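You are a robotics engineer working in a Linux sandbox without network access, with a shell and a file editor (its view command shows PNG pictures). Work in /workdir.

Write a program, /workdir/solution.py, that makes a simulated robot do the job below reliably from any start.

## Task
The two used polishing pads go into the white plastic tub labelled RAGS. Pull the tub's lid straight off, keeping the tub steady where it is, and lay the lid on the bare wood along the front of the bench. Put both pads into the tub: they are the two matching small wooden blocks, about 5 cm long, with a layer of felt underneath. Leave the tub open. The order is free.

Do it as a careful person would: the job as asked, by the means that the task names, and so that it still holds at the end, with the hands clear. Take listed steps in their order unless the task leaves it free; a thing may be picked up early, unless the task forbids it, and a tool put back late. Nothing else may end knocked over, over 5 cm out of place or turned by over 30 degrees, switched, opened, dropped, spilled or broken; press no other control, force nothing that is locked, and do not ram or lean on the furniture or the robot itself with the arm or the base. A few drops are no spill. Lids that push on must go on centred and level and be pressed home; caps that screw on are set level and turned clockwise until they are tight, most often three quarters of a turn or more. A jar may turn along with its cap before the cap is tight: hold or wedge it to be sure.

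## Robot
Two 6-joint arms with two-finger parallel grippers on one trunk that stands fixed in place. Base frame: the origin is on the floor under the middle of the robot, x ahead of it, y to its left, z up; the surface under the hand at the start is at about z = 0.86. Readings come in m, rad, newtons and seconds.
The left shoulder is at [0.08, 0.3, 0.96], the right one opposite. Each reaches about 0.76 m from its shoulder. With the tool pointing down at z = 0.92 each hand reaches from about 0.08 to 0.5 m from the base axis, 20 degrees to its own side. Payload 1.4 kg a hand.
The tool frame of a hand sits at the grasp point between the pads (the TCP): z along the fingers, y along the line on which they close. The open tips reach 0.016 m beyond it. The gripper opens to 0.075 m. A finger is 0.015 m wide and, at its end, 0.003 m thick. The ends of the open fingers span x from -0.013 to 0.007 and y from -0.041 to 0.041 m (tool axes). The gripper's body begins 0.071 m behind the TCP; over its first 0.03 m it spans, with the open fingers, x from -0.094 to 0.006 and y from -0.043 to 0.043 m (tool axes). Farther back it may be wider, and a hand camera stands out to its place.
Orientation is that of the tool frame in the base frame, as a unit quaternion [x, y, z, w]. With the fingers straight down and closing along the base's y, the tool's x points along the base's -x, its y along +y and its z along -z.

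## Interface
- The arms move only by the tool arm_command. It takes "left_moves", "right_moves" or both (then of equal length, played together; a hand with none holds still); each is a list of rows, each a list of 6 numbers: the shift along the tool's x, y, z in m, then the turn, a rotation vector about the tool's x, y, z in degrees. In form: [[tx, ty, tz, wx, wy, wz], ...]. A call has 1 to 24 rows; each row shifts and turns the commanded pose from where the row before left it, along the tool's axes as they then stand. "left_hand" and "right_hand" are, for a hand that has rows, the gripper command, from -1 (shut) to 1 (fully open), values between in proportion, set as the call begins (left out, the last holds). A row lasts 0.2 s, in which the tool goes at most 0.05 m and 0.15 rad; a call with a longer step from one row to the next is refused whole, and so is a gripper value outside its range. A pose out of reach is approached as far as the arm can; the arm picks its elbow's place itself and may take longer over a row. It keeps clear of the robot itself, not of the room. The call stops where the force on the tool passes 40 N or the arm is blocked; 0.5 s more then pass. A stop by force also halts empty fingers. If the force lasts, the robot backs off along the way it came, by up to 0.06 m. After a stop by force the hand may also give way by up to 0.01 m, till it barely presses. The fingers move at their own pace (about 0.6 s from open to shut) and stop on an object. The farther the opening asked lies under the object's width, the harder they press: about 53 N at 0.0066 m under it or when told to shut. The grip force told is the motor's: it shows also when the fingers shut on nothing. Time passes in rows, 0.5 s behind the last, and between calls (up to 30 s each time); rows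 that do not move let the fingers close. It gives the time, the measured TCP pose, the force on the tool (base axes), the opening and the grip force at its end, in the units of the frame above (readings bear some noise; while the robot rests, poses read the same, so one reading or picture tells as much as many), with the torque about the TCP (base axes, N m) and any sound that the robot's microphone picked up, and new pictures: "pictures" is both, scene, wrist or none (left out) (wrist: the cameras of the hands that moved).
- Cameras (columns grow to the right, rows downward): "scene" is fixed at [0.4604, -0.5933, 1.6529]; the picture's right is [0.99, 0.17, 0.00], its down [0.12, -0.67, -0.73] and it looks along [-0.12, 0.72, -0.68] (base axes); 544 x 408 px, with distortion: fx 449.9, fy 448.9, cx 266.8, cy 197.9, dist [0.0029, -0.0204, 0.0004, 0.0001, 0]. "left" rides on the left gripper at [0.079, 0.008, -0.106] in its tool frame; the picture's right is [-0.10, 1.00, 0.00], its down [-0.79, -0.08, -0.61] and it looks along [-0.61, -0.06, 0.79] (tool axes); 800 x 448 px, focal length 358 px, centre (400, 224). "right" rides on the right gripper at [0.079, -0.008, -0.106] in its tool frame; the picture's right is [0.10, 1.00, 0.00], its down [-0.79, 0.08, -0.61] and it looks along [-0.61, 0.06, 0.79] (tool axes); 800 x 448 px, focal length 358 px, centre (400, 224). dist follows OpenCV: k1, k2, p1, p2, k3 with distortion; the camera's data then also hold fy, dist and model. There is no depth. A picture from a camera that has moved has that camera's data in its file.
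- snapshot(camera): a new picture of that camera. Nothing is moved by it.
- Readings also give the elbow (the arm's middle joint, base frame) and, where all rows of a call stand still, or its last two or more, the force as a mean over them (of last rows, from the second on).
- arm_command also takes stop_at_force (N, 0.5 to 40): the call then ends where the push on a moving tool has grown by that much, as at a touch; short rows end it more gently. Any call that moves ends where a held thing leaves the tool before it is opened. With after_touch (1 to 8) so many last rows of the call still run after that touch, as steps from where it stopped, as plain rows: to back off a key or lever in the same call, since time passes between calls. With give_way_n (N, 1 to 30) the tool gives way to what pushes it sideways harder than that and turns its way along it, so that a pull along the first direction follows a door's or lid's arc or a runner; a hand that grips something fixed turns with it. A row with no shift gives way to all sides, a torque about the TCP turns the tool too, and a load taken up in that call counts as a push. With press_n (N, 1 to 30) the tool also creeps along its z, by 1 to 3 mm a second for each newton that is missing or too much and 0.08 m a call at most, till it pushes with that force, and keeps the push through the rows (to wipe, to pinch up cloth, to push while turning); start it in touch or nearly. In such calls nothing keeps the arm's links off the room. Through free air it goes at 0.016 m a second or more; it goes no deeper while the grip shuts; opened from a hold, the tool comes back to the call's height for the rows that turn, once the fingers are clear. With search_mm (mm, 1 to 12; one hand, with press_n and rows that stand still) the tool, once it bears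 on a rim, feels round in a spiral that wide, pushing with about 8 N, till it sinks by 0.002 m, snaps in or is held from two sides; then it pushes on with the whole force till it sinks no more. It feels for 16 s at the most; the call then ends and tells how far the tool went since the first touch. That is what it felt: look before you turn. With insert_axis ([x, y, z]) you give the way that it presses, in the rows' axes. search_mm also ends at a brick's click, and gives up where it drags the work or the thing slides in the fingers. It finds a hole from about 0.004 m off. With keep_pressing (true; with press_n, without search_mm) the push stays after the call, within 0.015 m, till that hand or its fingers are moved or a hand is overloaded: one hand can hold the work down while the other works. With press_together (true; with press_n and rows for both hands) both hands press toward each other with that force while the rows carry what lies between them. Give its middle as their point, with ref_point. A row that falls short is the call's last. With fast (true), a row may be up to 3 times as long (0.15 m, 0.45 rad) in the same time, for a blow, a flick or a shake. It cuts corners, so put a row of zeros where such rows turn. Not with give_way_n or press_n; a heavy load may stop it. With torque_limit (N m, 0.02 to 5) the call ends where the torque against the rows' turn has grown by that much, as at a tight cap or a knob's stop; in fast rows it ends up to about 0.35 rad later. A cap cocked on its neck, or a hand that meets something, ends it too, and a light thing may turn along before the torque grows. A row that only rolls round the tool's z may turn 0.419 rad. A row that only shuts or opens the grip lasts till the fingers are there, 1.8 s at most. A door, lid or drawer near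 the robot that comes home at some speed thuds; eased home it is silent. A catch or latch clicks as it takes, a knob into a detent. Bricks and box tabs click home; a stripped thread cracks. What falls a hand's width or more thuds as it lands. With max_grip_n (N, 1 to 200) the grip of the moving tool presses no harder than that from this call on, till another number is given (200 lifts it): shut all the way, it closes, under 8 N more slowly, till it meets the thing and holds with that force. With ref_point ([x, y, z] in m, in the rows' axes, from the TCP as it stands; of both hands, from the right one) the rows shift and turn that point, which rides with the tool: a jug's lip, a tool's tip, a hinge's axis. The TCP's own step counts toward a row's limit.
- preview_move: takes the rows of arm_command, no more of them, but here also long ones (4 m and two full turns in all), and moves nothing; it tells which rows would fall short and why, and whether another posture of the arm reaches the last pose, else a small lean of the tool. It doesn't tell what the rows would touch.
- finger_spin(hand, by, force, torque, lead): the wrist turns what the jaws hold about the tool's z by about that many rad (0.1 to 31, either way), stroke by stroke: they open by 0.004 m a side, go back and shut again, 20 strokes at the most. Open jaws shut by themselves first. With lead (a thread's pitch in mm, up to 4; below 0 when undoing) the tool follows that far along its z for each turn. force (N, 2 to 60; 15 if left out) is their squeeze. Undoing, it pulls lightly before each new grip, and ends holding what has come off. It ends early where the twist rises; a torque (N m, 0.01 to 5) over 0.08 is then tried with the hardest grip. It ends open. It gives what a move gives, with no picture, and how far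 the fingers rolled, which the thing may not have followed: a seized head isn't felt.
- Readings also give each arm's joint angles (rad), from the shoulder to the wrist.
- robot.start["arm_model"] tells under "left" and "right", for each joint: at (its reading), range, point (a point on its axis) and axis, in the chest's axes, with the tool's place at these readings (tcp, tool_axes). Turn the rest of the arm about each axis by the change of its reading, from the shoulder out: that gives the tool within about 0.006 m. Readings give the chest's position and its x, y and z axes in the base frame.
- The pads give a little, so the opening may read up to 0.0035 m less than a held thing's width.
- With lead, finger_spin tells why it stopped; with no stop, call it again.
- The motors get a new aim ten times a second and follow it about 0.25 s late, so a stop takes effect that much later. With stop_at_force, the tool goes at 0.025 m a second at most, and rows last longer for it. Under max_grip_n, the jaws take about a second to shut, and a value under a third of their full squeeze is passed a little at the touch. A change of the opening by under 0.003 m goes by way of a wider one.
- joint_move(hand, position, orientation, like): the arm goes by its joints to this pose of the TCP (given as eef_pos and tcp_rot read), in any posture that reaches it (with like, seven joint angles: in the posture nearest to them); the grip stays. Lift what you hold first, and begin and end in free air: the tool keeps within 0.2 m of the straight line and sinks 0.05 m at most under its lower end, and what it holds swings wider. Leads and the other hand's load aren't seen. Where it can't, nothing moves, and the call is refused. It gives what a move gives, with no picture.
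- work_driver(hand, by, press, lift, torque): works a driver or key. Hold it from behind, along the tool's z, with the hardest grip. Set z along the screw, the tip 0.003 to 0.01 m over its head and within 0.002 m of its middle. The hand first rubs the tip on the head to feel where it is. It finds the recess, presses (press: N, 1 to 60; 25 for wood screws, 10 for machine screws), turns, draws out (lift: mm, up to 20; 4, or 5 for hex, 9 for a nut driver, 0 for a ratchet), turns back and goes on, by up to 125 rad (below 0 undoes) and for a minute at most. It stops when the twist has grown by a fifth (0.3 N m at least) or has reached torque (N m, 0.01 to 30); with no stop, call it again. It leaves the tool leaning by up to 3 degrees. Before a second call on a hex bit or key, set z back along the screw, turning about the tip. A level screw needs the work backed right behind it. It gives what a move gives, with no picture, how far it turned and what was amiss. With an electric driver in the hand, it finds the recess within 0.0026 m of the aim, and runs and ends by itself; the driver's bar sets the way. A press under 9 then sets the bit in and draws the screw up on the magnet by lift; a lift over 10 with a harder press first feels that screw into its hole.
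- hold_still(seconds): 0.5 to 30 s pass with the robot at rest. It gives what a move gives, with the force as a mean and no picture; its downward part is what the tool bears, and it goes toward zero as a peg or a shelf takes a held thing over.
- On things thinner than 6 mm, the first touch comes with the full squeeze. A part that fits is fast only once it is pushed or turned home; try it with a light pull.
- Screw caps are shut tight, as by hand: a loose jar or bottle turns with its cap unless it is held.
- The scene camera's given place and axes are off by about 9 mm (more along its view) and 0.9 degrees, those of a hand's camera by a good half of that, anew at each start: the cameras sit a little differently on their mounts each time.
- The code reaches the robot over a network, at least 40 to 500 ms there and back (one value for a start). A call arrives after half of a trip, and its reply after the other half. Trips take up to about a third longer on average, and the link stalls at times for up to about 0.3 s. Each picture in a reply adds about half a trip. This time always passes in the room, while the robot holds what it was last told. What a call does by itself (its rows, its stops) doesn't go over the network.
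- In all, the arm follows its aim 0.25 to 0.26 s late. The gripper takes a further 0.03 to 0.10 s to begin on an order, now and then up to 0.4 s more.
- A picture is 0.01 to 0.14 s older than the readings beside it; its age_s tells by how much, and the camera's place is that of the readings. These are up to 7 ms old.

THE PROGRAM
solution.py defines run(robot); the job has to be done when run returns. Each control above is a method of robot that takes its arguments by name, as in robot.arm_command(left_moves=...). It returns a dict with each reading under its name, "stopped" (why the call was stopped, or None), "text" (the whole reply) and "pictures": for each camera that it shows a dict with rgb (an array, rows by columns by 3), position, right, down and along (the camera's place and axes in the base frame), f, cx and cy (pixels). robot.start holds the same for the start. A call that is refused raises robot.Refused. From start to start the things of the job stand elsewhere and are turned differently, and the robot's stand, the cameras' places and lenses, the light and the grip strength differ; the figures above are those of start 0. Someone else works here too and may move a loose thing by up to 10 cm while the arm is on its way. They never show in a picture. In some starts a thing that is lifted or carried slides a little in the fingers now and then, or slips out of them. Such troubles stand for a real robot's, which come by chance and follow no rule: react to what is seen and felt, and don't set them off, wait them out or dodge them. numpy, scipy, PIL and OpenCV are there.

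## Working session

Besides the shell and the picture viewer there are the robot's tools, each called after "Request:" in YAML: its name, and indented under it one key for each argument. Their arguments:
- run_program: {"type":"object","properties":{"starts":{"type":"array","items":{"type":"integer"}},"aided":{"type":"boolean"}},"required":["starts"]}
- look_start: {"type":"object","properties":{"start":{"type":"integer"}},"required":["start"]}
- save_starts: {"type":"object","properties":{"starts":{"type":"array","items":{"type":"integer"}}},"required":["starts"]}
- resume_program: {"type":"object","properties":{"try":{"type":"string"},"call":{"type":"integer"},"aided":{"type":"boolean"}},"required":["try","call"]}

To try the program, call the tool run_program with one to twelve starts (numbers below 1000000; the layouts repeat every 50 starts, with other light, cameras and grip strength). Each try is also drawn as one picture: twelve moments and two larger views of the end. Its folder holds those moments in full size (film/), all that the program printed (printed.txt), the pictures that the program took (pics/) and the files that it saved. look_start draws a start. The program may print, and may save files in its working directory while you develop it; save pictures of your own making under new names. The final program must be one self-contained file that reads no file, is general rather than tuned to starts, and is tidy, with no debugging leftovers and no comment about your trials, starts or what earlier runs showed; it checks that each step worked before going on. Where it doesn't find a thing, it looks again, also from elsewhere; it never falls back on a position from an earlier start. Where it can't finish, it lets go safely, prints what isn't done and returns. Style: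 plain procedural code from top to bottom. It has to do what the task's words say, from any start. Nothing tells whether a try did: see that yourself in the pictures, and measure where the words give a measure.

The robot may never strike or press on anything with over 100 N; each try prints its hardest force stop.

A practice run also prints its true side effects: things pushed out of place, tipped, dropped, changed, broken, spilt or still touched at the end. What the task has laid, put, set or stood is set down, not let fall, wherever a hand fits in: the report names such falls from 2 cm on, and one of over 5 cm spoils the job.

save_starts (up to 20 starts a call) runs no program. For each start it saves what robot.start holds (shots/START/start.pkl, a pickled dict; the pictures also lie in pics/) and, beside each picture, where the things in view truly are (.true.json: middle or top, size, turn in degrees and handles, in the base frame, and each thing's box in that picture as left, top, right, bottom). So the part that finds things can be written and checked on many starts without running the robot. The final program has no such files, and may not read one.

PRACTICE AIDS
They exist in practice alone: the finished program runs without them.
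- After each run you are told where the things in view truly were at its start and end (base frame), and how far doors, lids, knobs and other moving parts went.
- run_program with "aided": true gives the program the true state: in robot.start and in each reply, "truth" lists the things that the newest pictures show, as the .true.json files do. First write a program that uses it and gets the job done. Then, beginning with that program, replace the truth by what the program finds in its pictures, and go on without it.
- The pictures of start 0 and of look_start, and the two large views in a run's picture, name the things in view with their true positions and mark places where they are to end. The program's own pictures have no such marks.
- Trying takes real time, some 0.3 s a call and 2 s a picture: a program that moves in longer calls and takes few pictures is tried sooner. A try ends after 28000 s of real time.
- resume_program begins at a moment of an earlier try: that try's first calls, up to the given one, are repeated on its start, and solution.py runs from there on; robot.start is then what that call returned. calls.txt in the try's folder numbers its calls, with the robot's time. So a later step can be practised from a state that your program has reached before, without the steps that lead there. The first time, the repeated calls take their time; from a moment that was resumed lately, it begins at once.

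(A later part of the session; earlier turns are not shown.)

```bash
cd /workdir; wc -l src/*.py; cat dev/sum.sh dev/lg.sh dev/build.sh; dev/sum.sh 045 200
```

```text
  202 src/a_geometry.py
  203 src/b_motion.py
  343 src/c_vision.py
  216 src/d_plans.py
  209 src/e_looks.py
  296 src/f_job.py
 1469 total
#!/bin/bash
# short summary of runs: dev/sum.sh 036
cd /workdir; for d in runs/$1_*; do echo "== $d"; grep -h "SETBACK\|  ! \|plan \|Error\| end " $d/log.txt | grep -v "None thud" | sed 's/np.float64//g; s/'"'"'//g' | cut -c1-${2:-210}; done
#!/bin/bash
# dev/lg.sh RUN FROM TO [width]: log lines of calls FROM..TO
sed 's/np.float64//g; s/array//g; s/'"'"'//g' /workdir/runs/$1/log.txt | awk -F'[][ ]' -v a=$2 -v b=$3 '$2>=a && $2<=b' | cut -c1-${4:-170}
#!/bin/bash
cd /workdir; cat src/[a-y]_*.py "$@" > solution.py; python3 -c "import ast;ast.parse(open('solution.py').read())"; wc -l solution.py
== runs/045_start0
[8 t=13]   plan 0.17 right {right: (94, skew, -5, pitch, -0.06, roll, 1, shift, 0.0, half, 0.064), left: (-86, skew, 36, pitch, -0.0, roll, -1, shift, -0.0, half, 0.064)}
[24 t=44]    ! None pop
[28 t=50]    ! None snap
[36 t=60]   SETBACK in lift_lid the lid has snapped shut again
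[44 t=77]   plan 1.12 right {right: (94, skew, 0, pitch, -0.06, roll, -1, shift, 0.0, half, 0.064), left: (-86, skew, 36, pitch, 0.1, roll, -1, shift, -0.0, half, 0.064)}
[62 t=108]    ! None pop
[150 t=267] end ite tub:[0.529, 0.18, 0.935]y-89t0 tub lid:[0.514, -0.32, 0.863]y-180t0 oil pad:[0.531, 0.182, 0.878]y130t0 wax pad:[0.542, 0.153, 0.893]y66t41
== runs/045_start1
[7 t=13]   plan 2.07 left {left: (-65, skew, 10, pitch, -0.06, roll, -1, shift, 0.028, half, 0.047), right: (115, skew, -30, pitch, -0.0, roll, 1, shift, -0.028, half, 0.047)}
[37 t=70]    ! None pop
[41 t=75]    ! None snap
[49 t=86]   SETBACK in lift_lid the lid has snapped shut again
[57 t=105]   plan 3.09 right {right: (116, skew, -30, pitch, -0.06, roll, 1, shift, 0.0, half, 0.047), left: (-64, skew, 0, pitch, -0.0, roll, -1, shift, -0.0, half, 0.047)}
[88 t=161]    ! None pop
[173 t=333] end ite tub:[0.515, 0.071, 0.935]y-152t0 tub lid:[0.511, 0.302, 0.863]y138t0 oil pad:[0.519, 0.082, 0.89]y-111t90 wax pad:[0.5, 0.062, 0.878]y141t0
== runs/045_start3
[7 t=14]   plan 0.95 left {left: (-73, skew, 10, pitch, -0.06, roll, -1, shift, 0.006, half, 0.064), right: (107, skew, -30, pitch, -0.0, roll, 1, shift, -0.006, half, 0.064)}
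[24 t=52]    ! None pop
[86 t=176]   SETBACK in pick_pad the right camera does not show the pad where it was expected
[114 t=238] end ite tub:[0.555, 0.026, 0.935]y-73t0 tub lid:[0.507, 0.237, 0.863]y-77t0 oil pad:[0.534, 0.012, 0.88]y-71t90 wax pad:[0.564, 0.021, 0.88]y118t90
== runs/045_start4
[8 t=14]   plan 2.44 right {right: (118, skew, -25, pitch, -0.06, roll, -1, shift, 0.006, half, 0.064), left: (-62, skew, 18, pitch, -0.0, roll, -1, shift, -0.006, half, 0.064)}
[25 t=48]    ! None pop
[112 t=214] end ite tub:[0.534, 0.183, 0.935]y120t0 tub lid:[0.505, -0.393, 0.863]y1t0 oil pad:[0.533, 0.142, 0.89]y25t90 wax pad:[0.539, 0.198, 0.878]y-40t0
== runs/045_start5
[7 t=13]   plan 0.38 right {right: (95, skew, -10, pitch, -0.06, roll, 1, shift, 0.0, half, 0.064), left: (-85, skew, 30, pitch, -0.0, roll, -1, shift, -0.0, half, 0.064)}
[9 t=21]    ! [right hand out of reach, approached as far as the arm can: row 1 (row 1: joint 4 at its end (1 is at the shoulder); short by 0.012 m and 0.035 rad)]
[9 t=21]   SETBACK in brace_tub a pose was out of reach
[16 t=34]   plan 0.38 right {right: (95, skew, -10, pitch, -0.06, roll, 1, shift, 0.0, half, 0.064), left: (-85, skew, 30, pitch, -0.0, roll, -1, shift, -0.0, half, 0.064)}
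[17 t=42]    ! [right hand out of reach, approached as far as the arm can: row 24 (row 24: joint 4 at its end (1 is at the shoulder); short by 0.012 m and 0.035 rad)]
[17 t=42]   SETBACK in brace_tub a pose was out of reach
[24 t=54]   plan 0.38 right {right: (95, skew, -10, pitch, -0.06, roll, 1, shift, 0.0, half, 0.064), left: (-85, skew, 30, pitch, -0.0, roll, -1, shift, -0.0, half, 0.064)}
[25 t=62]    ! [right hand out of reach, approached as far as the arm can: row 24 (row 24: joint 4 at its end (1 is at the shoulder); short by 0.012 m and 0.035 rad)]
[25 t=62]   SETBACK in brace_tub a pose was out of reach
[32 t=75]   plan 0.38 right {right: (95, skew, -10, pitch, -0.06, roll, 1, shift, 0.0, half, 0.064), left: (-85, skew, 30, pitch, -0.0, roll, -1, shift, -0.0, half, 0.064)}
[33 t=82]    ! [right hand out of reach, approached as far as the arm can: row 24 (row 24: joint 4 at its end (1 is at the shoulder); short by 0.012 m and 0.035 rad)]
[33 t=82]   SETBACK in brace_tub a pose was out of reach
[37 t=90] end ite tub:[0.474, 0.119, 0.935]y94t0 tub lid:[0.474, 0.119, 1.014]y94t0 oil pad:[0.468, -0.272, 0.874]y-156t0 wax pad:[0.38, -0.024, 0.874]y99t0
== runs/045_start7
[7 t=12]   plan 0.25 right {right: (94, skew, -5, pitch, -0.06, roll, -1, shift, 0.0, half, 0.064), left: (-86, skew, 30, pitch, -0.0, roll, -1, shift, -0.0, half, 0.064)}
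[26 t=49]    ! None pop
[112 t=207] end ite tub:[0.548, 0.123, 0.935]y-90t0 tub lid:[0.523, -0.36, 0.863]y180t0 oil pad:[0.54, 0.145, 0.878]y168t0 wax pad:[0.552, 0.109, 0.878]y-12t0
```

```bash
cd /workdir; cat src/a_geometry.py src/b_motion.py
```

```text
"""Open the RAGS tub, lay its lid on the bare wood and put the two polishing pads into it.

The tub is wider than a gripper opens, so both hands steady it by pressing on opposite walls.
One of them eases the lid up from under its brim, pinches it and lifts it straight off.
"""
from collections import namedtuple
from contextlib import suppress
from itertools import chain
from types import SimpleNamespace

import cv2
import numpy as np
from scipy.spatial.transform import Rotation

UP = np.array([0.0, 0.0, 1.0])
BENCH = 0.86
STRIP_DEPTH = 0.24
NEAREST_STRIP = 0.44
TUB_HALF = np.array([0.064, 0.047])
TUB_HEIGHT = 0.15
RIM = BENCH + TUB_HEIGHT
LID_HALF = np.array([0.068, 0.050])
LID_THICKNESS = 0.007
PAD_SIZE = np.array([0.052, 0.032, 0.028])
TUB_SCORE = 0.38
LID_SCORE = 0.5
PAD_SCORE = 0.28

SIDE = {"left": 1, "right": -1}
OTHER = {"left": "right", "right": "left"}
FULL_OPENING = 0.075
FINGER_POINTS = 28
TIP = np.array([0.002, 0.0, 0.0155])
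WRIST_TO_TCP = np.array([0.044, 0.0, 0.1663])
LINKS = np.array([0.264, 0.2523, 0.074])
ELBOW_BEND = 0.2404
JOINT_LOW = np.array([-2.5, -1.536, 0.035, -1.536, -1.536, -2.06])
JOINT_HIGH = np.array([2.5, 2.06, 3.05, 1.536, 1.536, 2.06])
JOINT_STIFFNESS = np.array([80.0, 80.0, 80.0, 10.0, 10.0, 10.0])
JOINT_TORQUE = np.array([12.0, 12.0, 12.0, 1.9, 2.3, 2.0])
JOINT_STICTION = np.array([0.004, 0.01, 0.0055, 0.004, 0.006, 0.004])


class Setback(Exception):
    """A step did not work out; the message says what was seen or felt."""


# ---------------------------------------------------------------- geometry


def spin(axis, angle):
    """Rotation matrices about a coordinate axis (0, 1 or 2) for an array of angles."""
    angle = np.asarray(angle, float)
    i, j = (axis + 1) % 3, (axis + 2) % 3
    R = np.zeros(angle.shape + (3, 3))
    R[..., axis, axis] = 1
    R[..., i, i] = R[..., j, j] = np.cos(angle)
    R[..., j, i] = np.sin(angle)
    R[..., i, j] = -np.sin(angle)
    return R


def turn(vector):
    return Rotation.from_rotvec(vector).as_matrix()


def turn_vector(R):
    return Rotation.from_matrix(R).as_rotvec()


def heading(angle):
    return spin(2, angle)[..., 0]


def wrap(angle, period=2 * np.pi):
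    return (angle + period / 2) % period - period / 2


def length(v):
    return np.linalg.norm(v, axis=-1)


def combinations(*values):
    return [v.ravel() for v in np.meshgrid(*values, indexing="ij")]


def attitude(azimuth, pitch, roll=0.0):
    """Tool axes with the fingers toward azimuth, pitch below level; at roll 0 the camera is underneath."""
    return spin(2, azimuth) @ spin(1, np.pi / 2 + pitch) @ spin(2, roll)


def place(p, R, points):
    """Points given in the frames (p, R), in base axes; p and R may be batches."""
    return p[..., None, :] + points @ np.swapaxes(R, -1, -2)


def on_bench(thing, height=0.0):
    """The point above a thing that stands at (x, y, yaw)."""
    return np.array([thing[0], thing[1], BENCH]) + np.multiply.outer(height, UP)


def outside(points, thing, half, corner):
    """Signed distance, seen from above, to a rounded rectangle at (x, y, yaw)."""
    d = np.abs((points - on_bench(thing)) @ spin(2, thing[2])[:, :2]) - half + corner
    return length(np.maximum(d, 0)) + np.minimum(d.max(-1), 0) - corner


# ---------------------------------------------------------------- arm model


def arm_pose(hand, q):
    """TCP position, tool axes and the places of shoulder, elbow and both wrist joints."""
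    base = spin(2, q[..., 0])
    pitch = np.cumsum(q[..., 1:4], -1) - [0, ELBOW_BEND, 0]
    links = np.stack([np.sin(pitch), 0 * pitch, np.cos(pitch)], -1) * LINKS[:, None]
    joints = np.concatenate([0 * links[..., :1, :], np.cumsum(links, -2)], -2) + [0.02, 0, 0]
    joints = place(np.array([0.06, 0.3 * SIDE[hand], 0.96]), base, joints)
    R = base @ spin(1, pitch[..., 2]) @ spin(0, q[..., 4]) @ spin(2, q[..., 5])
    return joints[..., 3, :] + R @ WRIST_TO_TCP, R, joints


def arm_angles(hand, p, R):
    """Joint angles for a tool pose; a pose out of reach gives a straight elbow."""
    wrist = p - R @ WRIST_TO_TCP - [0.06, 0.3 * SIDE[hand], 0.96]
    azimuth = np.arctan2(wrist[..., 1], wrist[..., 0])
    M = spin(2, -azimuth) @ R
    pitch = np.arctan2(M[..., 0, 2], M[..., 2, 2]) % (2 * np.pi)
    r = length(wrist[..., :2]) - 0.02 - LINKS[2] * np.sin(pitch)
    z = wrist[..., 2] - LINKS[2] * np.cos(pitch)
    a, b = LINKS[:2]
    bend = np.arccos(np.clip((r * r + z * z - a * a - b * b) / (2 * a * b), -1, 1))
    shoulder = np.arctan2(r, z) - np.arctan2(b * np.sin(bend), a + b * np.cos(bend))
    elbow = bend + ELBOW_BEND
    swing = -np.arcsin(np.clip(M[..., 1, 2], -1, 1))
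    roll = np.arctan2(M[..., 1, 0], M[..., 1, 1])
    return np.stack([azimuth, shoulder, elbow, pitch - shoulder - elbow, swing, roll], -1)


def slack(q):
    """How far, in rad, a posture is from a joint limit or a straight elbow."""
    return np.minimum(np.minimum(q - JOINT_LOW, JOINT_HIGH - q).min(-1), q[..., 2] - ELBOW_BEND - 0.2)


def joint_torques(hand, q, force):
    """The joint torques with which the fingertips exert a force."""
    p, R, joints = arm_pose(hand, q)
    side = spin(2, q[..., 0])[..., 1]
    swing = (R @ spin(2, -q[..., 5]))[..., 0]
    axes = np.stack([0 * side + UP, side, side, side, swing, R[..., 2]], -2)
    pivots = joints[..., [0, 0, 1, 2, 3, 3], :]
    pivots[..., 0, :] = [0.06, 0.3 * SIDE[hand], 0.96]
    levers = (p + R @ TIP)[..., None, :] - pivots
    return (np.cross(axes, levers) * np.asarray(force)[..., None, :]).sum(-1)


def finger_points(opening):
    """Points along the edges of both fingers, tip first, in tool axes."""
    back = np.array([0.0, 0.012, 0.024, 0.036, 0.052, 0.07, 0.086])
    thickness = np.interp(back, [0, 0.028, 0.051, 0.086], [0.003, 0.007, 0.016, 0.027])
    flare = np.interp(back, [0, 0.015, 0.037, 0.086], [-0.004, -0.017, -0.031, -0.09])
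    edges = [(0 * back + 0.008, thickness), (flare, thickness / 2)]
    points = np.array([np.column_stack([x, s * (opening / 2 + y), TIP[2] - back]) for x, y in edges for s in (1, -1)])
    return points.transpose(1, 0, 2).reshape(-1, 3)


def arm_spheres(hand, q, opening, load=()):
    """Centres and radii of spheres that cover the fingers, the hand, its load and the arm."""
    p, R, joints = arm_pose(hand, q)
    body = [[x, y, -0.086, 0.016] for x in (-0.08, -0.044, -0.008) for y in (-0.03, 0.03)]
    body += [[-0.044, 0, -0.125, 0.04], [0.03, 0, -0.12, 0.014], [0.079, 0, -0.112, 0.02]]
    fingers = finger_points(opening)
    tool = np.vstack([np.column_stack([fingers, 0 * fingers[:, 0]]), body, np.reshape(load, (-1, 4))])
    shares = np.array([[0.5, 0.5, 0, 0], [0, 1, 0, 0], [0, 0.75, 0.25, 0], [0, 0.5, 0.5, 0],
                       [0, 0.25, 0.75, 0], [0, 0, 1, 0], [0, 0, 0, 1]])
    motor = joints[..., 3:, :] - 0.055 * (R @ spin(2, -q[..., 5]))[..., None, :, 0]
    centres = np.concatenate([place(p, R, tool[:, :3]), shares @ joints, motor], -2)
    return centres, np.r_[tool[:, 3], 0.04, 0.06, 0.045, 0.04, 0.04, 0.048, 0.042, 0.045]


def room_gap(s, centres, radii):
    """Distance of each sphere from the bench, the things on the mat and the robot's own stand."""
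    x, y, z = np.moveaxis(centres, -1, 0)
    mat = (s.strip or NEAREST_STRIP) + STRIP_DEPTH / 2
    gaps = [z - BENCH,
            np.hypot(np.maximum(mat + 0.02 - x, 0), np.maximum(z - BENCH - 0.035, 0)),
            np.hypot(np.maximum(mat + 0.11 - x, 0), np.maximum(z - BENCH - 0.11, 0)),
            np.hypot(x, y) - 0.06]
    return np.min(gaps, 0) - radii


def tub_gap(s, centres, radii, hollow=False):
    """Distance of each sphere from the tub; when hollow, from its wall alone."""
    aside = outside(centres, s.tub, TUB_HALF + (0 if hollow else 0.004), 0.018)
    above = centres[..., 2] - RIM - (0 if hollow else LID_THICKNESS)
    return np.hypot(np.abs(aside) if hollow else np.maximum(aside, 0), np.maximum(above, 0)) - radii


def pads_gap(pads, centres, radii):
    """Distance of each sphere from the given pads."""
    above = np.maximum(centres[..., 2] - BENCH - PAD_SIZE[2], 0)
    gaps = [np.hypot(np.maximum(outside(centres, pad, PAD_SIZE[:2] / 2, 0), 0), above) for pad in pads]
    return np.min(gaps + [1 + above], 0) - radii


# ---------------------------------------------------------------- moving


def tool_pose(s, hand):
    return np.array(s.reading[hand + "_eef_pos"]), Rotation.from_quat(s.reading[hand + "_tcp_rot"]).as_matrix()


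def posture(s, hand):
    return arm_angles(hand, *tool_pose(s, hand))


def opening_of(s, hand):
    return s.reading[hand + "_gripper_width"]


def true_pose(s, hand):
    """The tool's pose, corrected by what the hand's camera last saw."""
    p, R = tool_pose(s, hand)
    return p + s.error[hand][0], s.error[hand][1] @ R


def as_read(s, hand, p, R):
    """What the readings show when the tool truly is at this pose."""
    return p - s.error[hand][0], s.error[hand][1].T @ R


def listen(s, reply):
    """Follow the lid by ear: it pops as it comes out of its seat, and snaps if it goes home again."""
    heard = str(reply.get("heard") or "")
    if "pop" in heard or "snap" in heard:
        s.lid_loose = heard.rfind("pop") > heard.rfind("snap")
    return reply


def lose_track(s, hands):
    """After a move that was cut short, a hand's command is known only to lie near its readings."""
    for hand in hands:
        s.aim[hand] = tool_pose(s, hand)
        s.adrift.add(hand)


def play(s, paths, rest=1, openings=None):
    """Command each hand through its poses, one a row; a stop is a setback."""
    rows = {}
    for hand, (p, R) in paths.items():
        p, R = np.vstack([s.aim[hand][0], p]), np.concatenate([[s.aim[hand][1]], R])
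        back = np.swapaxes(R[:-1], 1, 2)
        shifts = (back @ np.diff(p, axis=0)[..., None])[..., 0]
        rows[hand] = np.hstack([shifts, np.degrees(turn_vector(back @ R[1:]))]).tolist() + [[0.0] * 6] * rest
    grips = {hand + "_hand": 2 * opening / FULL_OPENING - 1 for hand, opening in (openings or {}).items()}
    for first in range(0, max(map(len, rows.values())), 24):
        try:
            moves = {hand + "_moves": r[first:first + 24] for hand, r in rows.items()}
            s.reading = listen(s, s.robot.arm_command(**moves, **grips))
            trouble = s.reading["stopped"] or ("out of reach" in s.reading["text"] and "a pose was out of reach")
        except s.robot.Refused as refusal:
            trouble = f"a move was refused: {refusal}"
        if trouble:
            lose_track(s, paths)
            raise Setback(trouble)
    s.aim.update({hand: (p[-1], R[-1]) for hand, (p, R) in paths.items()})


def glide(s, goals, step=0.01, **options):
    """Take the commands of the hands in straight lines to their goals, given as the readings show them."""
    turns = {hand: turn_vector(s.aim[hand][1].T @ R) for hand, (p, R) in goals.items()}
    rows = max(max(length(p - s.aim[hand][0]) / step, length(turns[hand]) / 0.08) for hand, (p, R) in goals.items())
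    shares = np.linspace(0, 1, int(rows) + 2)[1:, None]
    play(s, {hand: (s.aim[hand][0] + shares * (p - s.aim[hand][0]), s.aim[hand][1] @ turn(shares * turns[hand]))
             for hand, (p, R) in goals.items()}, **options)


def shift_hand(s, hand, vector, step=0.01, **options):
    glide(s, {hand: (s.aim[hand][0] + vector, s.aim[hand][1])}, step, **options)


def set_grip(s, hand, opening, rest=3):
    shift_hand(s, hand, np.zeros(3), rest=rest, openings={hand: opening})


def settle(s, goals, step=0.008, tries=3, near=0.0015):
    """Bring the hands to true poses, leading each joint's command by what its sag and friction hold back."""
    for _ in range(tries):
        aims, before = {}, {}
        for hand, pose in goals.items():
            p, R = as_read(s, hand, *pose)
            here, axes = tool_pose(s, hand)
            if length(p - here) > near or length(turn_vector(axes.T @ R)) > 0.02:
                wanted, before[hand] = arm_angles(hand, p, R), posture(s, hand)
                lag = np.clip(arm_angles(hand, *s.aim[hand]) - before[hand], -0.05, 0.05)
                s.sag[hand] = np.clip(s.sag[hand], lag - JOINT_STICTION, lag + JOINT_STICTION)
                way = wanted - before[hand]
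                lead = np.where(np.abs(way) < 0.0015, lag, s.sag[hand] + np.sign(way) * JOINT_STICTION)
                aims[hand] = arm_pose(hand, wanted + lead)[:2]
        if not aims:
            return
        glide(s, aims, step)
        for hand, q in before.items():
            moved, lag = posture(s, hand) - q, arm_angles(hand, *s.aim[hand]) - posture(s, hand)
            s.sag[hand] = np.where(np.abs(moved) > 0.004, lag - np.sign(moved) * JOINT_STICTION, s.sag[hand])


def press(s, rests, forces):
    """Command the hands so far past the postures in which they rest that they push with these forces."""
    paths = {}
    for hand, q in rests.items():
        loaded = q + joint_torques(hand, q, forces[hand]) / JOINT_STIFFNESS
        paths[hand] = arm_pose(hand, np.linspace(arm_angles(hand, *s.aim[hand]), loaded, 6)[1:])[:2]
    play(s, paths)


def clearance(s, hand, q):
    """How much of the room that it needs an arm has in these postures: 1 or more is enough."""
    centres, radii = arm_spheres(hand, q, opening_of(s, hand), s.load[hand])
    centres = centres + s.error[hand][0]
    others, other_radii = arm_spheres(OTHER[hand], posture(s, OTHER[hand]), opening_of(s, OTHER[hand]))
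    near = slice(FINGER_POINTS - 4, None)
    between = length(centres[..., ::2, None, :] - others[near]) - radii[::2, None] - other_radii[near]
    gaps = [room_gap(s, centres, radii).min(-1) / 0.035, pads_gap(s.pads, centres, radii).min(-1) / 0.03,
            between.min((-1, -2)) / 0.04, slack(q) / 0.1]
    if s.tub is not None:
        gaps.append(tub_gap(s, centres, radii).min(-1) / 0.055)
    if len(s.load[hand]):
        carried = centres[..., -8 - len(s.load[hand]):-8, 0].mean(-1)
        gaps.append((carried - s.strip + STRIP_DEPTH / 2) / 0.06)
    return np.min(gaps, 0)


def route(s, hand, first, last):
    """The shortest chain of postures from first to last that keeps as clear as its ends allow."""
    needed = np.minimum(clearance(s, hand, np.array([first, last])) - 0.05, 1)
    shares = np.linspace(0, 1, 25)
    wanted = np.minimum(np.minimum(needed[0] + 3 * shares, needed[1] + 3 * (1 - shares)), 1)
    spread = np.array([0.3, 0.35, 0.35, 0.4, 0.3, 0.3])
    nudges = np.random.default_rng(0).normal(size=(300, 6)) * spread * np.linspace(0, 1.6, 300)[:, None]
    best = -np.inf, None
    for middle in (first + last) / 2 + nudges:
        postures = np.vstack([np.linspace(first, middle, 13)[:-1], np.linspace(middle, last, 13)])
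        spare = (clearance(s, hand, postures) - wanted).min()
        if spare > best[0]:
            best = spare, middle
        if spare >= 0:
            break
    if best[0] < -0.5:
        raise Setback(f"the {hand} arm has no clear way to its goal")
    return [first, best[1], last]


def joint_path(hand, postures, step):
    """Tool poses along a chain of postures, evenly paced and at most step apart."""
    dense = np.vstack([np.linspace(a, b, 60) for a, b in zip(postures, postures[1:])])
    p, R, _ = arm_pose(hand, dense)
    turning = np.maximum(length(turn_vector(np.swapaxes(R[:-1], 1, 2) @ R[1:])), np.abs(np.diff(dense, axis=0)).max(1))
    pace = np.r_[0, np.cumsum(np.maximum(length(np.diff(p, axis=0)) / step, turning / 0.12))]
    marks = np.linspace(0, pace[-1], int(pace[-1]) + 2)[1:]
    return arm_pose(hand, np.column_stack([np.interp(marks, pace, angles) for angles in dense.T]))[:2]


def travel(s, hand, p, R, step=0.035, **options):
    """Move a hand through free air to a true pose."""
    postures = route(s, hand, arm_angles(hand, *s.aim[hand]), arm_angles(hand, *as_read(s, hand, p, R)))
    play(s, {hand: joint_path(hand, postures, step)}, **options)
    if length(tool_pose(s, hand)[0] - s.aim[hand][0]) > 0.035:
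        lose_track(s, [hand])
        raise Setback(f"the {hand} hand did not get to where it was sent")


def back_off(s, hand):
    """Take a hand that is close to something a short straight way into the open."""
    p, R = tool_pose(s, hand)
    here = true_pose(s, hand)[0]
    if s.tub is not None and outside(here, s.tub, TUB_HALF - 0.012, 0.01) < 0 and here[2] < RIM + 0.04:
        shift_hand(s, hand, (RIM + 0.05 - here[2]) * UP, rest=0)
    elif clearance(s, hand, posture(s, hand)) < 0.7:
        ways = np.vstack([-R[:, 2], np.column_stack(combinations([-1, 0], [-1, 0, 1], [0.2, 1]))])
        ways = 0.06 * ways / length(ways)[:, None]
        lines = p + ways[:, None] * np.array([0.1, 0.2, 0.4, 0.7, 1])[:, None]
        q = arm_angles(hand, lines, np.broadcast_to(R, lines.shape + (3,)))
        room = np.minimum(clearance(s, hand, q), 1.2).sum(1) + 5 * ways @ [-1, SIDE[hand], 0] - 10 * (slack(q).min(1) < 0)
        shift_hand(s, hand, ways[room.argmax()], step=0.015, rest=0)


def forget_error(s, hand):
    """Keep only the part of a hand's error that changes little with its posture: its height and its lean."""
    shift, twist = s.error[hand]
    s.error[hand] = np.clip(shift * UP, -0.015, 0.015), turn(np.clip(turn_vector(twist) * [1, 1, 0], -0.1, 0.1))


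def park(s, hand):
    """Draw a hand back from the bench, out of the scene camera's way."""
    back_off(s, hand)
    forget_error(s, hand)
    p, R = np.array([0.25, 0.43 * SIDE[hand], 1.06]), attitude(0.5 * SIDE[hand], 0.95)
    if length(s.aim[hand][0] - p) > 0.03:
        travel(s, hand, p, R)
    if hand in s.adrift:
        s.adrift.remove(hand)
        with suppress(s.robot.Refused):
            goal = {"position": p.tolist(), "orientation": Rotation.from_matrix(R).as_quat().tolist()}
            s.reading = listen(s, s.robot.joint_move(hand=hand, like=s.reading[hand + "_joint angles"], **goal))
            s.aim[hand] = p, R
```

```bash
cd /workdir; cat src/d_plans.py src/e_looks.py
```

```text
# ---------------------------------------------------------------- planning

PRISING_HEIGHT = RIM - 0.0105
BACKING_HEIGHT = RIM - 0.02
BRACE_OPENING = 0.004
PRISING_TRIES = ((7, -0.06), (10, -0.06), (10, -0.11), (10, -0.01), (13, -0.08), (13, -0.03))
STAND_OFF = 0.09
LID_DRAW = 0.022
DEEP_BITE = 0.02
FORK_OPENING = 0.026

Hold = namedtuple("Hold", "face R shift height")


def shortfall(value, wanted):
    return np.maximum(1 - value / wanted, 0) ** 2


def strain(s, hand, p, R, wanted):
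    """Zero where the arm takes these true poses with the wanted slack, and growing as the slack runs out."""
    return shortfall(slack(arm_angles(hand, *as_read(s, hand, p, R))), wanted)


def repitched(hold, pitch):
    """The same hold with the fingers at another pitch."""
    R = hold.R
    return hold._replace(R=attitude(np.arctan2(R[1, 2], R[0, 2]), pitch, np.sign(R[2, 1]) * np.pi / 2))


def wall(s, face):
    """Inward normal of one of the tub's four walls and its distance from the tub's middle."""
    return heading(s.tub[2] + face * np.pi / 2), TUB_HALF[face % 2]


def off_wall(s, hold, distance):
    """The tool's pose with the fingertips that far short of a wall, and the hold's shift to the left of its middle.

    From afar the tool stands a little aside, so that its camera sees more of the tub.
    """
    R = hold.R
    inward, half = wall(s, hold.face)
    left = np.cross(UP, inward)
    corners = (finger_points(BRACE_OPENING)[:4] - TIP) @ np.swapaxes(R, -1, -2)
    lead = (corners @ inward).max(-1, keepdims=True)
    weights = np.exp((corners @ inward - lead) / 0.001)
    offset = (corners @ left * weights).sum(-1, keepdims=True) / weights.sum(-1, keepdims=True)
    touch = on_bench(s.tub, hold.height - BENCH) + (hold.shift - offset) * left - (half + lead) * inward - R @ TIP
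    way = (0.65 * R[..., 2] + 0.35 * inward) * [1, 1, 0]
    return touch - distance * way / length(way)[..., None] + np.clip(distance - 0.02, 0, 0.04) * R[..., 0], R


def best_hold(s, hand, face, shift, prises):
    """The best way for a hand to press on a wall, with its cost."""
    if prises:
        skew, pitch, roll = combinations(np.radians(np.arange(-30, 31, 5)), PRISING_TRIES[0][1], [1, -1])
        cost = (skew / 0.3) ** 2
    else:
        skew, pitch, roll = combinations(np.radians(np.arange(-78, 79, 6)), np.linspace(-0.1, 0.5, 7), [1, -1])
        cost = (skew / 1.15) ** 4 + 2 * pitch ** 2 + 9 * (skew * roll > 0.6) + 9 * (pitch > np.cos(skew))
    R = attitude(s.tub[2] + face * np.pi / 2 + skew, pitch, roll * np.pi / 2)
    hold = Hold(face, R, shift, PRISING_HEIGHT if prises else BACKING_HEIGHT)
    q, q_back = (arm_angles(hand, *off_wall(s, hold, distance)) for distance in (0, STAND_OFF))
    torques = joint_torques(hand, q, PRISING_TRIES[-1][0] * wall(s, face)[0])
    cost += 4 * shortfall(slack(q), 0.3) + 2 * shortfall(slack(q_back), 0.2)
    cost += 4 * shortfall(slack(q + torques / JOINT_STIFFNESS), 0.2)
    cost += 20 * np.maximum(np.abs(torques / JOINT_TORQUE).max(-1) - 0.7, 0) ** 2
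    for angles in (q, q_back):
        centres, radii = arm_spheres(hand, angles, BRACE_OPENING)
        gap = np.minimum(room_gap(s, centres, radii).min(-1), tub_gap(s, centres, radii)[:, FINGER_POINTS:].min(-1))
        cost += 4 * shortfall(gap, 0.025)
    return cost.min(), hold._replace(R=R[cost.argmin()])


def plan_brace(s):
    """Choose the hand that lifts the lid, its wall, and how both hands meet the tub."""
    plans = []
    for hand in SIDE:
        for face in range(4):
            for share in (-1, -0.5, 0, 0.5, 1):
                shift = share * (TUB_HALF[1 - face % 2] - 0.036)
                cost, hold = best_hold(s, hand, face, shift, True)
                back_cost, back_hold = best_hold(s, OTHER[hand], face + 2, -shift, False)
                cost += back_cost + 0.4 * share ** 2 + s.spent.count(hand)
                holds = {hand: hold, OTHER[hand]: back_hold}
                plans.append(SimpleNamespace(cost=cost, hand=hand, inward=wall(s, face)[0], holds=holds))
    return min(plans, key=lambda plan: plan.cost)


def other_pads(s, pad):
    return sorted(s.pads, key=lambda other: length((other - pad)[:2]))[1:]


def plan_grasp(s, hand, pad, like=None):
    """The best way for a hand to take a pad, much like an earlier grasp if one is given."""
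    quarter, twist, pitch, short = combinations(
        range(4), np.linspace(-0.48, 0.48, 9), np.radians(np.arange(37, 106, 4)), [0, 0.012])
    azimuth = pad[2] + quarter * np.pi / 2 + twist
    R = attitude(azimuth, pitch)
    p = on_bench(pad, 0.011) - R @ TIP + (0.008 * np.cos(pitch) - short)[:, None] * heading(azimuth)
    cost = quarter % 2 * (0.8 + 100 * short) + 60 * short + 12 * twist ** 2 + 2 * (pitch - 1.15) ** 2
    if like:
        cost += 100 * np.maximum(length(turn_vector(like.R.T @ R)) - 0.15, 0)
    for position in (p, p - 0.06 * R[..., 2]):
        centres, radii = arm_spheres(hand, arm_angles(hand, position, R), FULL_OPENING)
        cost += 4 * strain(s, hand, position, R, 0.25) + 3 * shortfall(tub_gap(s, centres, radii).min(-1), 0.04)
        cost += 3 * shortfall(room_gap(s, centres, radii)[:, 12:].min(-1), 0.02)
        cost += 2 * shortfall(pads_gap(other_pads(s, pad), centres, radii).min(-1), 0.015)
    i = cost.argmin()
    ends = on_bench(pad, PAD_SIZE[2] / 2) + np.outer([-0.011, 0.011], heading(pad[2]))
    return SimpleNamespace(cost=cost[i], hand=hand, p=p[i], R=R[i], azimuth=azimuth[i], pitch=pitch[i],
                           load=np.column_stack([(ends - p[i]) @ R[i], [0.024, 0.024]]),
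                           width=PAD_SIZE[1 - quarter[i] % 2])


def pad_view_pose(s, pad, grasp):
    """A pose near the grasp from which the hand's camera looks well down on the pad."""
    swing, steeper, lift, back = combinations(
        [-0.4, -0.2, 0, 0.2, 0.4], [-0.15, 0, 0.15, 0.3, 0.45], [-0.02, 0, 0.025], [0.09, 0.11, 0.13, 0.15])
    R = attitude(grasp.azimuth + swing, grasp.pitch + steeper)
    p = on_bench(pad, PAD_SIZE[2] / 2) - lift[:, None] * R[..., 0] - back[:, None] * R[..., 2]
    gaze = p + R @ s.mount[grasp.hand][0] - on_bench(pad)
    centres, radii = arm_spheres(grasp.hand, arm_angles(grasp.hand, p, R), FULL_OPENING)
    cost = swing ** 2 + steeper ** 2 + 5 * back + 3 * lift + 10 * shortfall(gaze[:, 2] / length(gaze), 0.65)
    cost += 4 * strain(s, grasp.hand, p, R, 0.2) + 3 * shortfall(tub_gap(s, centres, radii).min(-1), 0.05)
    cost += 3 * shortfall(room_gap(s, centres, radii).min(-1), 0.035)
    return p[cost.argmin()], R[cost.argmin()]


def tub_view_pose(s, hand, azimuth):
    """A pose short of the tub from which the hand's camera sees it beside the fingers and what they hold."""
    back, pitch, swing, aside = combinations(
        [0.12, 0.14, 0.17, 0.2], [0.65, 0.8, 0.95], [-0.5, -0.25, 0, 0.25, 0.5], [-1.2, -0.9, -0.6, 0.6, 0.9, 1.2])
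    R = attitude(azimuth + swing + aside, pitch)
    p = on_bench(s.tub, TUB_HEIGHT + 0.07) - back[:, None] * heading(azimuth + swing)
    loops = np.vstack([rounded_loop(TUB_HALF, 0.018, height, (2, 2, 1))[0] for height in (0, TUB_HEIGHT)])
    eye, axes = s.mount[hand]
    seen = ((place(on_bench(s.tub), spin(2, s.tub[2]), loops) - p[:, None]) @ R - eye) @ axes
    across, down = np.abs(seen[..., 0] / seen[..., 2]), seen[..., 1] / seen[..., 2]
    missed = (across < 0.3 + 1.1 * np.maximum(down, 0)) | (across > 1) | (np.abs(down) > 0.55)
    centres, radii = arm_spheres(hand, arm_angles(hand, p, R), FULL_OPENING)
    cost = 6 * missed.mean(1) + 4 * strain(s, hand, p, R, 0.2) + 5 * back + (swing + aside) ** 2
    cost += 4 * shortfall(tub_gap(s, centres, radii).min(-1), 0.06)
    return p[cost.argmin()], R[cost.argmin()]


def plan_release(s, hand, load, width):
    """The best way to hold a pad inside the tub, as deep as the hand fits with room to spare."""
    bearing = np.arctan2(s.tub[1] - 0.3 * SIDE[hand], s.tub[0] - 0.06)
    azimuth, pitch, roll, depth, short = combinations(
        bearing + np.linspace(-0.8, 0.8, 9), np.radians(np.arange(12, 70, 8)), np.linspace(-1.5, 1.5, 7),
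        [-0.008, 0.002, 0.015, 0.03, 0.045], [0, 0.012])
    R = attitude(azimuth, pitch, roll)
    p = on_bench(s.tub, TUB_HEIGHT - depth) - R @ load[:, :3].mean(0) - short[:, None] * heading(azimuth)
    above = p + (depth + 0.055)[:, None] * UP
    cost = 0.3 * roll ** 2 - 12 * depth + 0.3 * (pitch - 0.9) ** 2
    cost += 3 * strain(s, hand, p, R, 0.25) + 3 * strain(s, hand, above, R, 0.25)
    centres, radii = arm_spheres(hand, arm_angles(hand, p, R), width + 0.008, load)
    cost += 8 * shortfall(tub_gap(s, centres, radii, hollow=True).min(-1), 0.018)
    cost += 3 * shortfall(room_gap(s, centres, radii).min(-1), 0.025)
    i = cost.argmin()
    return SimpleNamespace(cost=cost[i], p=p[i], R=R[i], above=above[i], azimuth=azimuth[i])


def lid_spheres(lid, p, R):
    """Spheres, in tool axes, that cover a lid at (x, y, yaw) on the tub when the tool holds it at this pose."""
    grid = np.column_stack(combinations(*np.outer(LID_HALF - 0.008, [-1, -0.5, 0, 0.5, 1]), 0))
    points = place(on_bench(lid, TUB_HEIGHT + LID_THICKNESS / 2), spin(2, lid[2]), grid)
    return np.column_stack([(points - p) @ R, np.full(len(points), 0.008)])


def lay_poses(spots, level, half, shift):
    """Tool poses for laying the lid at spots (x, y, azimuth): its far edge down, its near edge down, the finger out.

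    level is the tool's attitude when the lid is level and points along x; half is its half length that way.
    """
    ahead, left = heading(spots[..., 2]), heading(spots[..., 2] + np.pi / 2)
    far_edge = np.concatenate([spots[..., :2], 0 * spots[..., 2:] + BENCH], -1) + half * ahead + shift * left
    span = 2 * half - DEEP_BITE
    poses = []
    for pitch, back, height in ((0.5, span * np.cos(0.5), span * np.sin(0.5) + 0.006),
                                (0.5, 2 * half - 0.018, 0.014), (0.7, 2 * half + 0.008, 0.013)):
        R = spin(2, spots[..., 2]) @ spin(1, pitch) @ level
        poses.append((far_edge - back * ahead + height * UP - R @ TIP, R))
    return poses


def not_bare(s, points):
    """From 0 to 1: how unlike bare wood the latest views show these points of the bench."""
    doubt = np.full(points.shape[:-1], 0.03)
    for view in s.views:
        pixels = project(view, points)
        strange = sample(view.colour, pixels)[..., WARM] < 0.6 * wood_colour(s, view)[WARM]
        doubt = np.where(in_sight(view, pixels), strange, doubt)
    return doubt


def plan_lay(s, hand, level, face, shift):
    """The nearest free place on the bare wood at which the hand can lay the lid: (x, y, azimuth)."""
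    half = np.roll(LID_HALF, face)
    spots = np.column_stack(combinations(s.strip + np.array([-0.015, 0, 0.015]), np.arange(-0.6, 0.56, 0.02),
                                         np.linspace(-1.6, 1.6, 17)))
    outline = rounded_loop(half, 0.022, 0, (3, 3, 1))[0]
    footprint = place(np.column_stack([spots[:, :2], np.full(len(spots), BENCH)]), spin(2, spots[:, 2]), outline)
    cost = 3 * np.abs(spots[:, 1] - s.tub[1]) + 15 * np.abs(footprint[..., 0] - s.strip).max(1)
    cost += 10 * shortfall(pads_gap(s.pads, footprint, 0).min(1), 0.07)
    cost += 10 * shortfall(tub_gap(s, footprint, 0).min(1), 0.07)
    cost += 10 * not_bare(s, footprint + 0.3 * (footprint - footprint.mean(1, keepdims=True))).mean(1)
    for p, R in lay_poses(spots, level, half[0], shift):
        q = arm_angles(hand, p, R)
        centres, radii = arm_spheres(hand, q, FORK_OPENING)
        cost += 4 * shortfall(slack(q), 0.25) + 5 * shortfall(tub_gap(s, centres, radii).min(-1), 0.06)
        cost += 5 * shortfall(pads_gap(s.pads, centres, radii).min(-1), 0.04)
        cost += 3 * shortfall(room_gap(s, centres, radii)[:, FINGER_POINTS:].min(-1), 0.015)
    return spots[cost.argmin()]


# ---------------------------------------------------------------- looking


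def find_mount(s, hand):
    """The pose of a hand's camera in tool axes, from where it sees its own fingers."""
    view = make_view(s.robot.start["pictures"][hand])
    p, R = tool_pose(s, hand)
    camera = (view.camera[0] - p) @ R, R.T @ view.camera[1]
    points, directions = finger_edges(opening_of(s, hand))
    pixels, normals = edge_pixels(view, points, directions, camera)
    strength = cv2.GaussianBlur(edge_profiles(view, pixels, normals, 50)[1], (9, 1), 2)
    shifts = np.column_stack(combinations(*[np.linspace(-0.015, 0.015, 41)] * 3))
    offsets = shifts @ edge_jacobian(view, points, normals, camera)[:, 3:].T
    columns = np.clip(np.round(2 * (offsets + 50)), 0, strength.shape[1] - 1).astype(int)
    step = np.r_[0, 0, 0, shifts[strength[np.arange(len(points)), columns].mean(1).argmax()]]
    step = fit_camera(view, lambda eye: (points, directions), camera, step, (4, 3, 2, 2), (0.028, 0.02))[1]
    return nudged(camera, step)


def hand_camera(s, hand, p, R):
    return p + R @ s.mount[hand][0], R @ s.mount[hand][1]


def take_view(s, camera, target=None):
    """A new view from a camera, with the parts of the robot marked that may cover the target."""
    view = make_view(listen(s, s.robot.snapshot(camera=camera))["pictures"][camera])
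    if camera in SIDE:
        view.camera = hand_camera(s, camera, *tool_pose(s, camera))
    else:
        view.camera = view.camera[0] + s.scene_shift, view.camera[1]
    hide_robot(s, view, camera, 2 if target is None else (target - view.camera[0]) @ view.camera[1][:, 2])
    if camera in SIDE:
        view.camera = hand_camera(s, camera, *true_pose(s, camera))
    return view


def sight(s, hand, view, edges, guesses, reach=0.02, shifts=0):
    """The best fit of an outline in a hand's view near any guess: its score and the tool's pose in the thing's axes."""
    eye, axes = s.mount[hand]
    maps = edge_maps(view, 3)
    rough = []
    for guess in guesses:
        camera = camera_at(view, guess)
        rough += [(score, camera, step)
                  for score, step in rough_fits(view, maps, edges, camera, reach, 3, [-0.08, -0.03, 0.03, 0.08], shifts)]
    fits = []
    for _, camera, step in sorted(rough, key=lambda fit: -fit[0])[:12]:
        score, step = fit_camera(view, edges, camera, step, (7, 5, 4, 3, 2, 2), (0.07, 0.025))
        fits.append((score, nudged(camera, step)))
    score, (t, R) = max(fits, key=lambda fit: fit[0])
    return score, (t - R @ axes.T @ eye, R @ axes.T)


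def seen_place(s, hand, relative):
    """The (x, y, yaw) of a thing, from the tool's pose in its axes and the arm's readings."""
    p, R = tool_pose(s, hand)
    M = R @ relative[1].T
    yaw = np.arctan2(M[1, 0] - M[0, 1], M[0, 0] + M[1, 1])
    return np.r_[(p - spin(2, yaw) @ relative[0])[:2], yaw]


def note_error(s, hand, thing, relative):
    """Remember how far a hand truly is from its readings, given its pose in a thing's axes."""
    p, R = tool_pose(s, hand)
    s.error[hand] = on_bench(thing) + spin(2, thing[2]) @ relative[0] - p, spin(2, thing[2]) @ relative[1] @ R.T


def nearby(thing, span):
    offsets = np.linspace(-span, span, 2 * round(span / 0.018) + 1)
    return thing + np.column_stack(combinations(offsets, offsets, 0))


def sight_tub(s, hands, edges, span):
    """Find the tub with the hands' cameras within span of where it is expected; returns how far off it was."""
    relatives = {}
    for hand in hands:
        view = take_view(s, hand, on_bench(s.tub, TUB_HEIGHT))
        score, relatives[hand] = sight(s, hand, view, edges, nearby(s.tub, span), 0.028)
        if score < TUB_SCORE:
            raise Setback(f"the {hand} camera does not show the tub where it was expected")
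    offsets = np.array([seen_place(s, hand, relatives[hand]) for hand in hands]) - s.tub
    offsets[:, 2] = wrap(offsets[:, 2])
    if length(np.ptp(offsets[:, :2], axis=0)) > 0.05 or np.abs(offsets[:, 2]).max() > 0.25:
        raise Setback("the cameras disagree on where the tub stands")
    offset = offsets.mean(0) * [1, 1, 0] * (span > 0.02)
    s.tub = s.tub + offset
    for hand in hands:
        note_error(s, hand, s.tub, relatives[hand])
    return offset


def tub_came_along(s, hand):
    """Whether the camera of the hand that has lifted the lid shows the tub still right under it."""
    view = take_view(s, hand, on_bench(s.tub, TUB_HEIGHT))
    score, (p, _) = sight(s, hand, view, open_tub_edges, nearby(s.tub, 0.018), 0.028)
    return score > TUB_SCORE and p[2] < TUB_HEIGHT + 0.012


def sight_pad(s, hand, pad, span):
    """Find a pad with a hand's camera within span of where it is expected; returns its (x, y, yaw)."""
    view = take_view(s, hand, on_bench(pad))
    guesses = [pad]
    if span:
        around = np.arange(-span, span, 0.003)
        guesses = find_pads(s, view, bench_grid(pad[0] + around, pad[1] + around), PAD_SCORE)[:1]
    if guesses:
        score, relative = sight(s, hand, view, pad_edges, guesses, 0.012, np.linspace(-0.03, 0.03, 7))
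        if score > PAD_SCORE:
            pad = seen_place(s, hand, relative)
            note_error(s, hand, pad, relative)
            return pad
    raise Setback(f"the {hand} camera does not show the pad where it was expected")


def strip_grid(s, step):
    return bench_grid(s.strip + np.arange(-0.14, 0.17, step), np.arange(-0.7, 0.6, step))


def find_tub(s, view):
    """Note where a view shows the bare wood and the tub; tells whether it shows both."""
    s.strip = s.strip or find_strip(view)
    if s.strip is None:
        return False
    outlines = [shut_tub_edges] * (not s.lid_off) + [open_tub_edges] * s.lid_loose
    fits = [(*fit, edges) for edges in outlines for fit in search(view, edges, strip_grid(s, 0.01), TUB_HEIGHT, 8)]
    fits = [fit for fit in fits if fit[0] > TUB_SCORE]
    if fits:
        _, tub, s.tub_edges = max(fits, key=lambda fit: fit[0])
        if s.tub is not None:
            tub[2] = s.tub[2] + wrap(tub[2] - s.tub[2], np.pi)
        s.tub = tub
        hide_tub(view, tub)
        s.views = [view]
    return bool(fits)


def find_lid(s, view):
    """Note where a view shows the lid lying on the bench, if it does."""
    if s.lid_loose and s.lid is None:
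        fits = search(view, lid_edges, strip_grid(s, 0.01), LID_THICKNESS)
        if fits and fits[0][0] > LID_SCORE:
            s.lid, s.lid_off = fits[0][1], True


def overlook(s, hand, aside):
    """A view of the bare wood from a hand's camera, set right by the tub where that shows in it."""
    forget_error(s, hand)
    p = np.array([max((s.strip or 0) - 0.22, 0.24), aside, 1.08])
    travel(s, hand, p, attitude(0.5 * np.arctan2(aside - 0.3 * SIDE[hand], 0.3), 1.05), rest=2,
           openings={hand: BRACE_OPENING})
    view = take_view(s, hand)
    if s.tub is not None:
        score, relative = sight(s, hand, view, s.tub_edges, nearby(s.tub, 0.04), 0.06)
        if score > TUB_SCORE:
            note_error(s, hand, s.tub, relative)
            view.camera = hand_camera(s, hand, *true_pose(s, hand))
            hide_tub(view, s.tub)
    return view


def overlooks(s):
    """Views of the bare wood from one place after the other, for as long as more are asked for."""
    for hand, asides in (("right", (-0.18, -0.34)), ("left", (0.12, 0.36))):
        if not len(s.load[hand]):
            for aside in asides:
                yield overlook(s, hand, aside)
            park(s, hand)


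def look_for_tub(s):
    """Draw the empty hands back and find the tub, with the hands' cameras if the scene camera doesn't show it."""
    for hand in SIDE:
        back_off(s, hand)
    for hand in SIDE:
        if not len(s.load[hand]):
            park(s, hand)
    scene = take_view(s, "scene")
    if find_tub(s, scene):
        return
    if s.lid_loose and not s.lid_off:  # a lid that lies askew spoils the outline; the hands look before they touch
        hide_tub(scene, s.tub)
        s.views = [scene]
    elif not any(find_tub(s, view) for view in overlooks(s)):
        raise Setback("the tub is not to be seen")


def look_over_bench(s):
    """Note where the pads and the loose lid lie on the bench, from more places till all have been seen."""
    first, pads = s.views[0], []
    find_lid(s, first)
    for view in chain(overlooks(s), [first]):
        places = strip_grid(s, 0.005)
        if view is not first:
            s.views.append(view)
            find_lid(s, view)
            places = places[length(places - view.camera[0]) < 0.6]
        for pad in find_pads(s, view, places, PAD_SCORE + 0.05):
            if all(length((pad - other)[:2]) > 0.04 for other in pads):
                pads.append(pad)
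        s.pads = sorted(pads, key=lambda pad: missed_at(s, pad))
        if sum(missed_at(s, pad) < 2 for pad in pads) + s.stowed >= 2 and (s.lid is not None or not s.lid_loose):
            break


def missed_at(s, pad):
    """How often a pad has been sought in vain at this place."""
    return sum(length((pad - miss)[:2]) < 0.035 for miss in s.misses)
```

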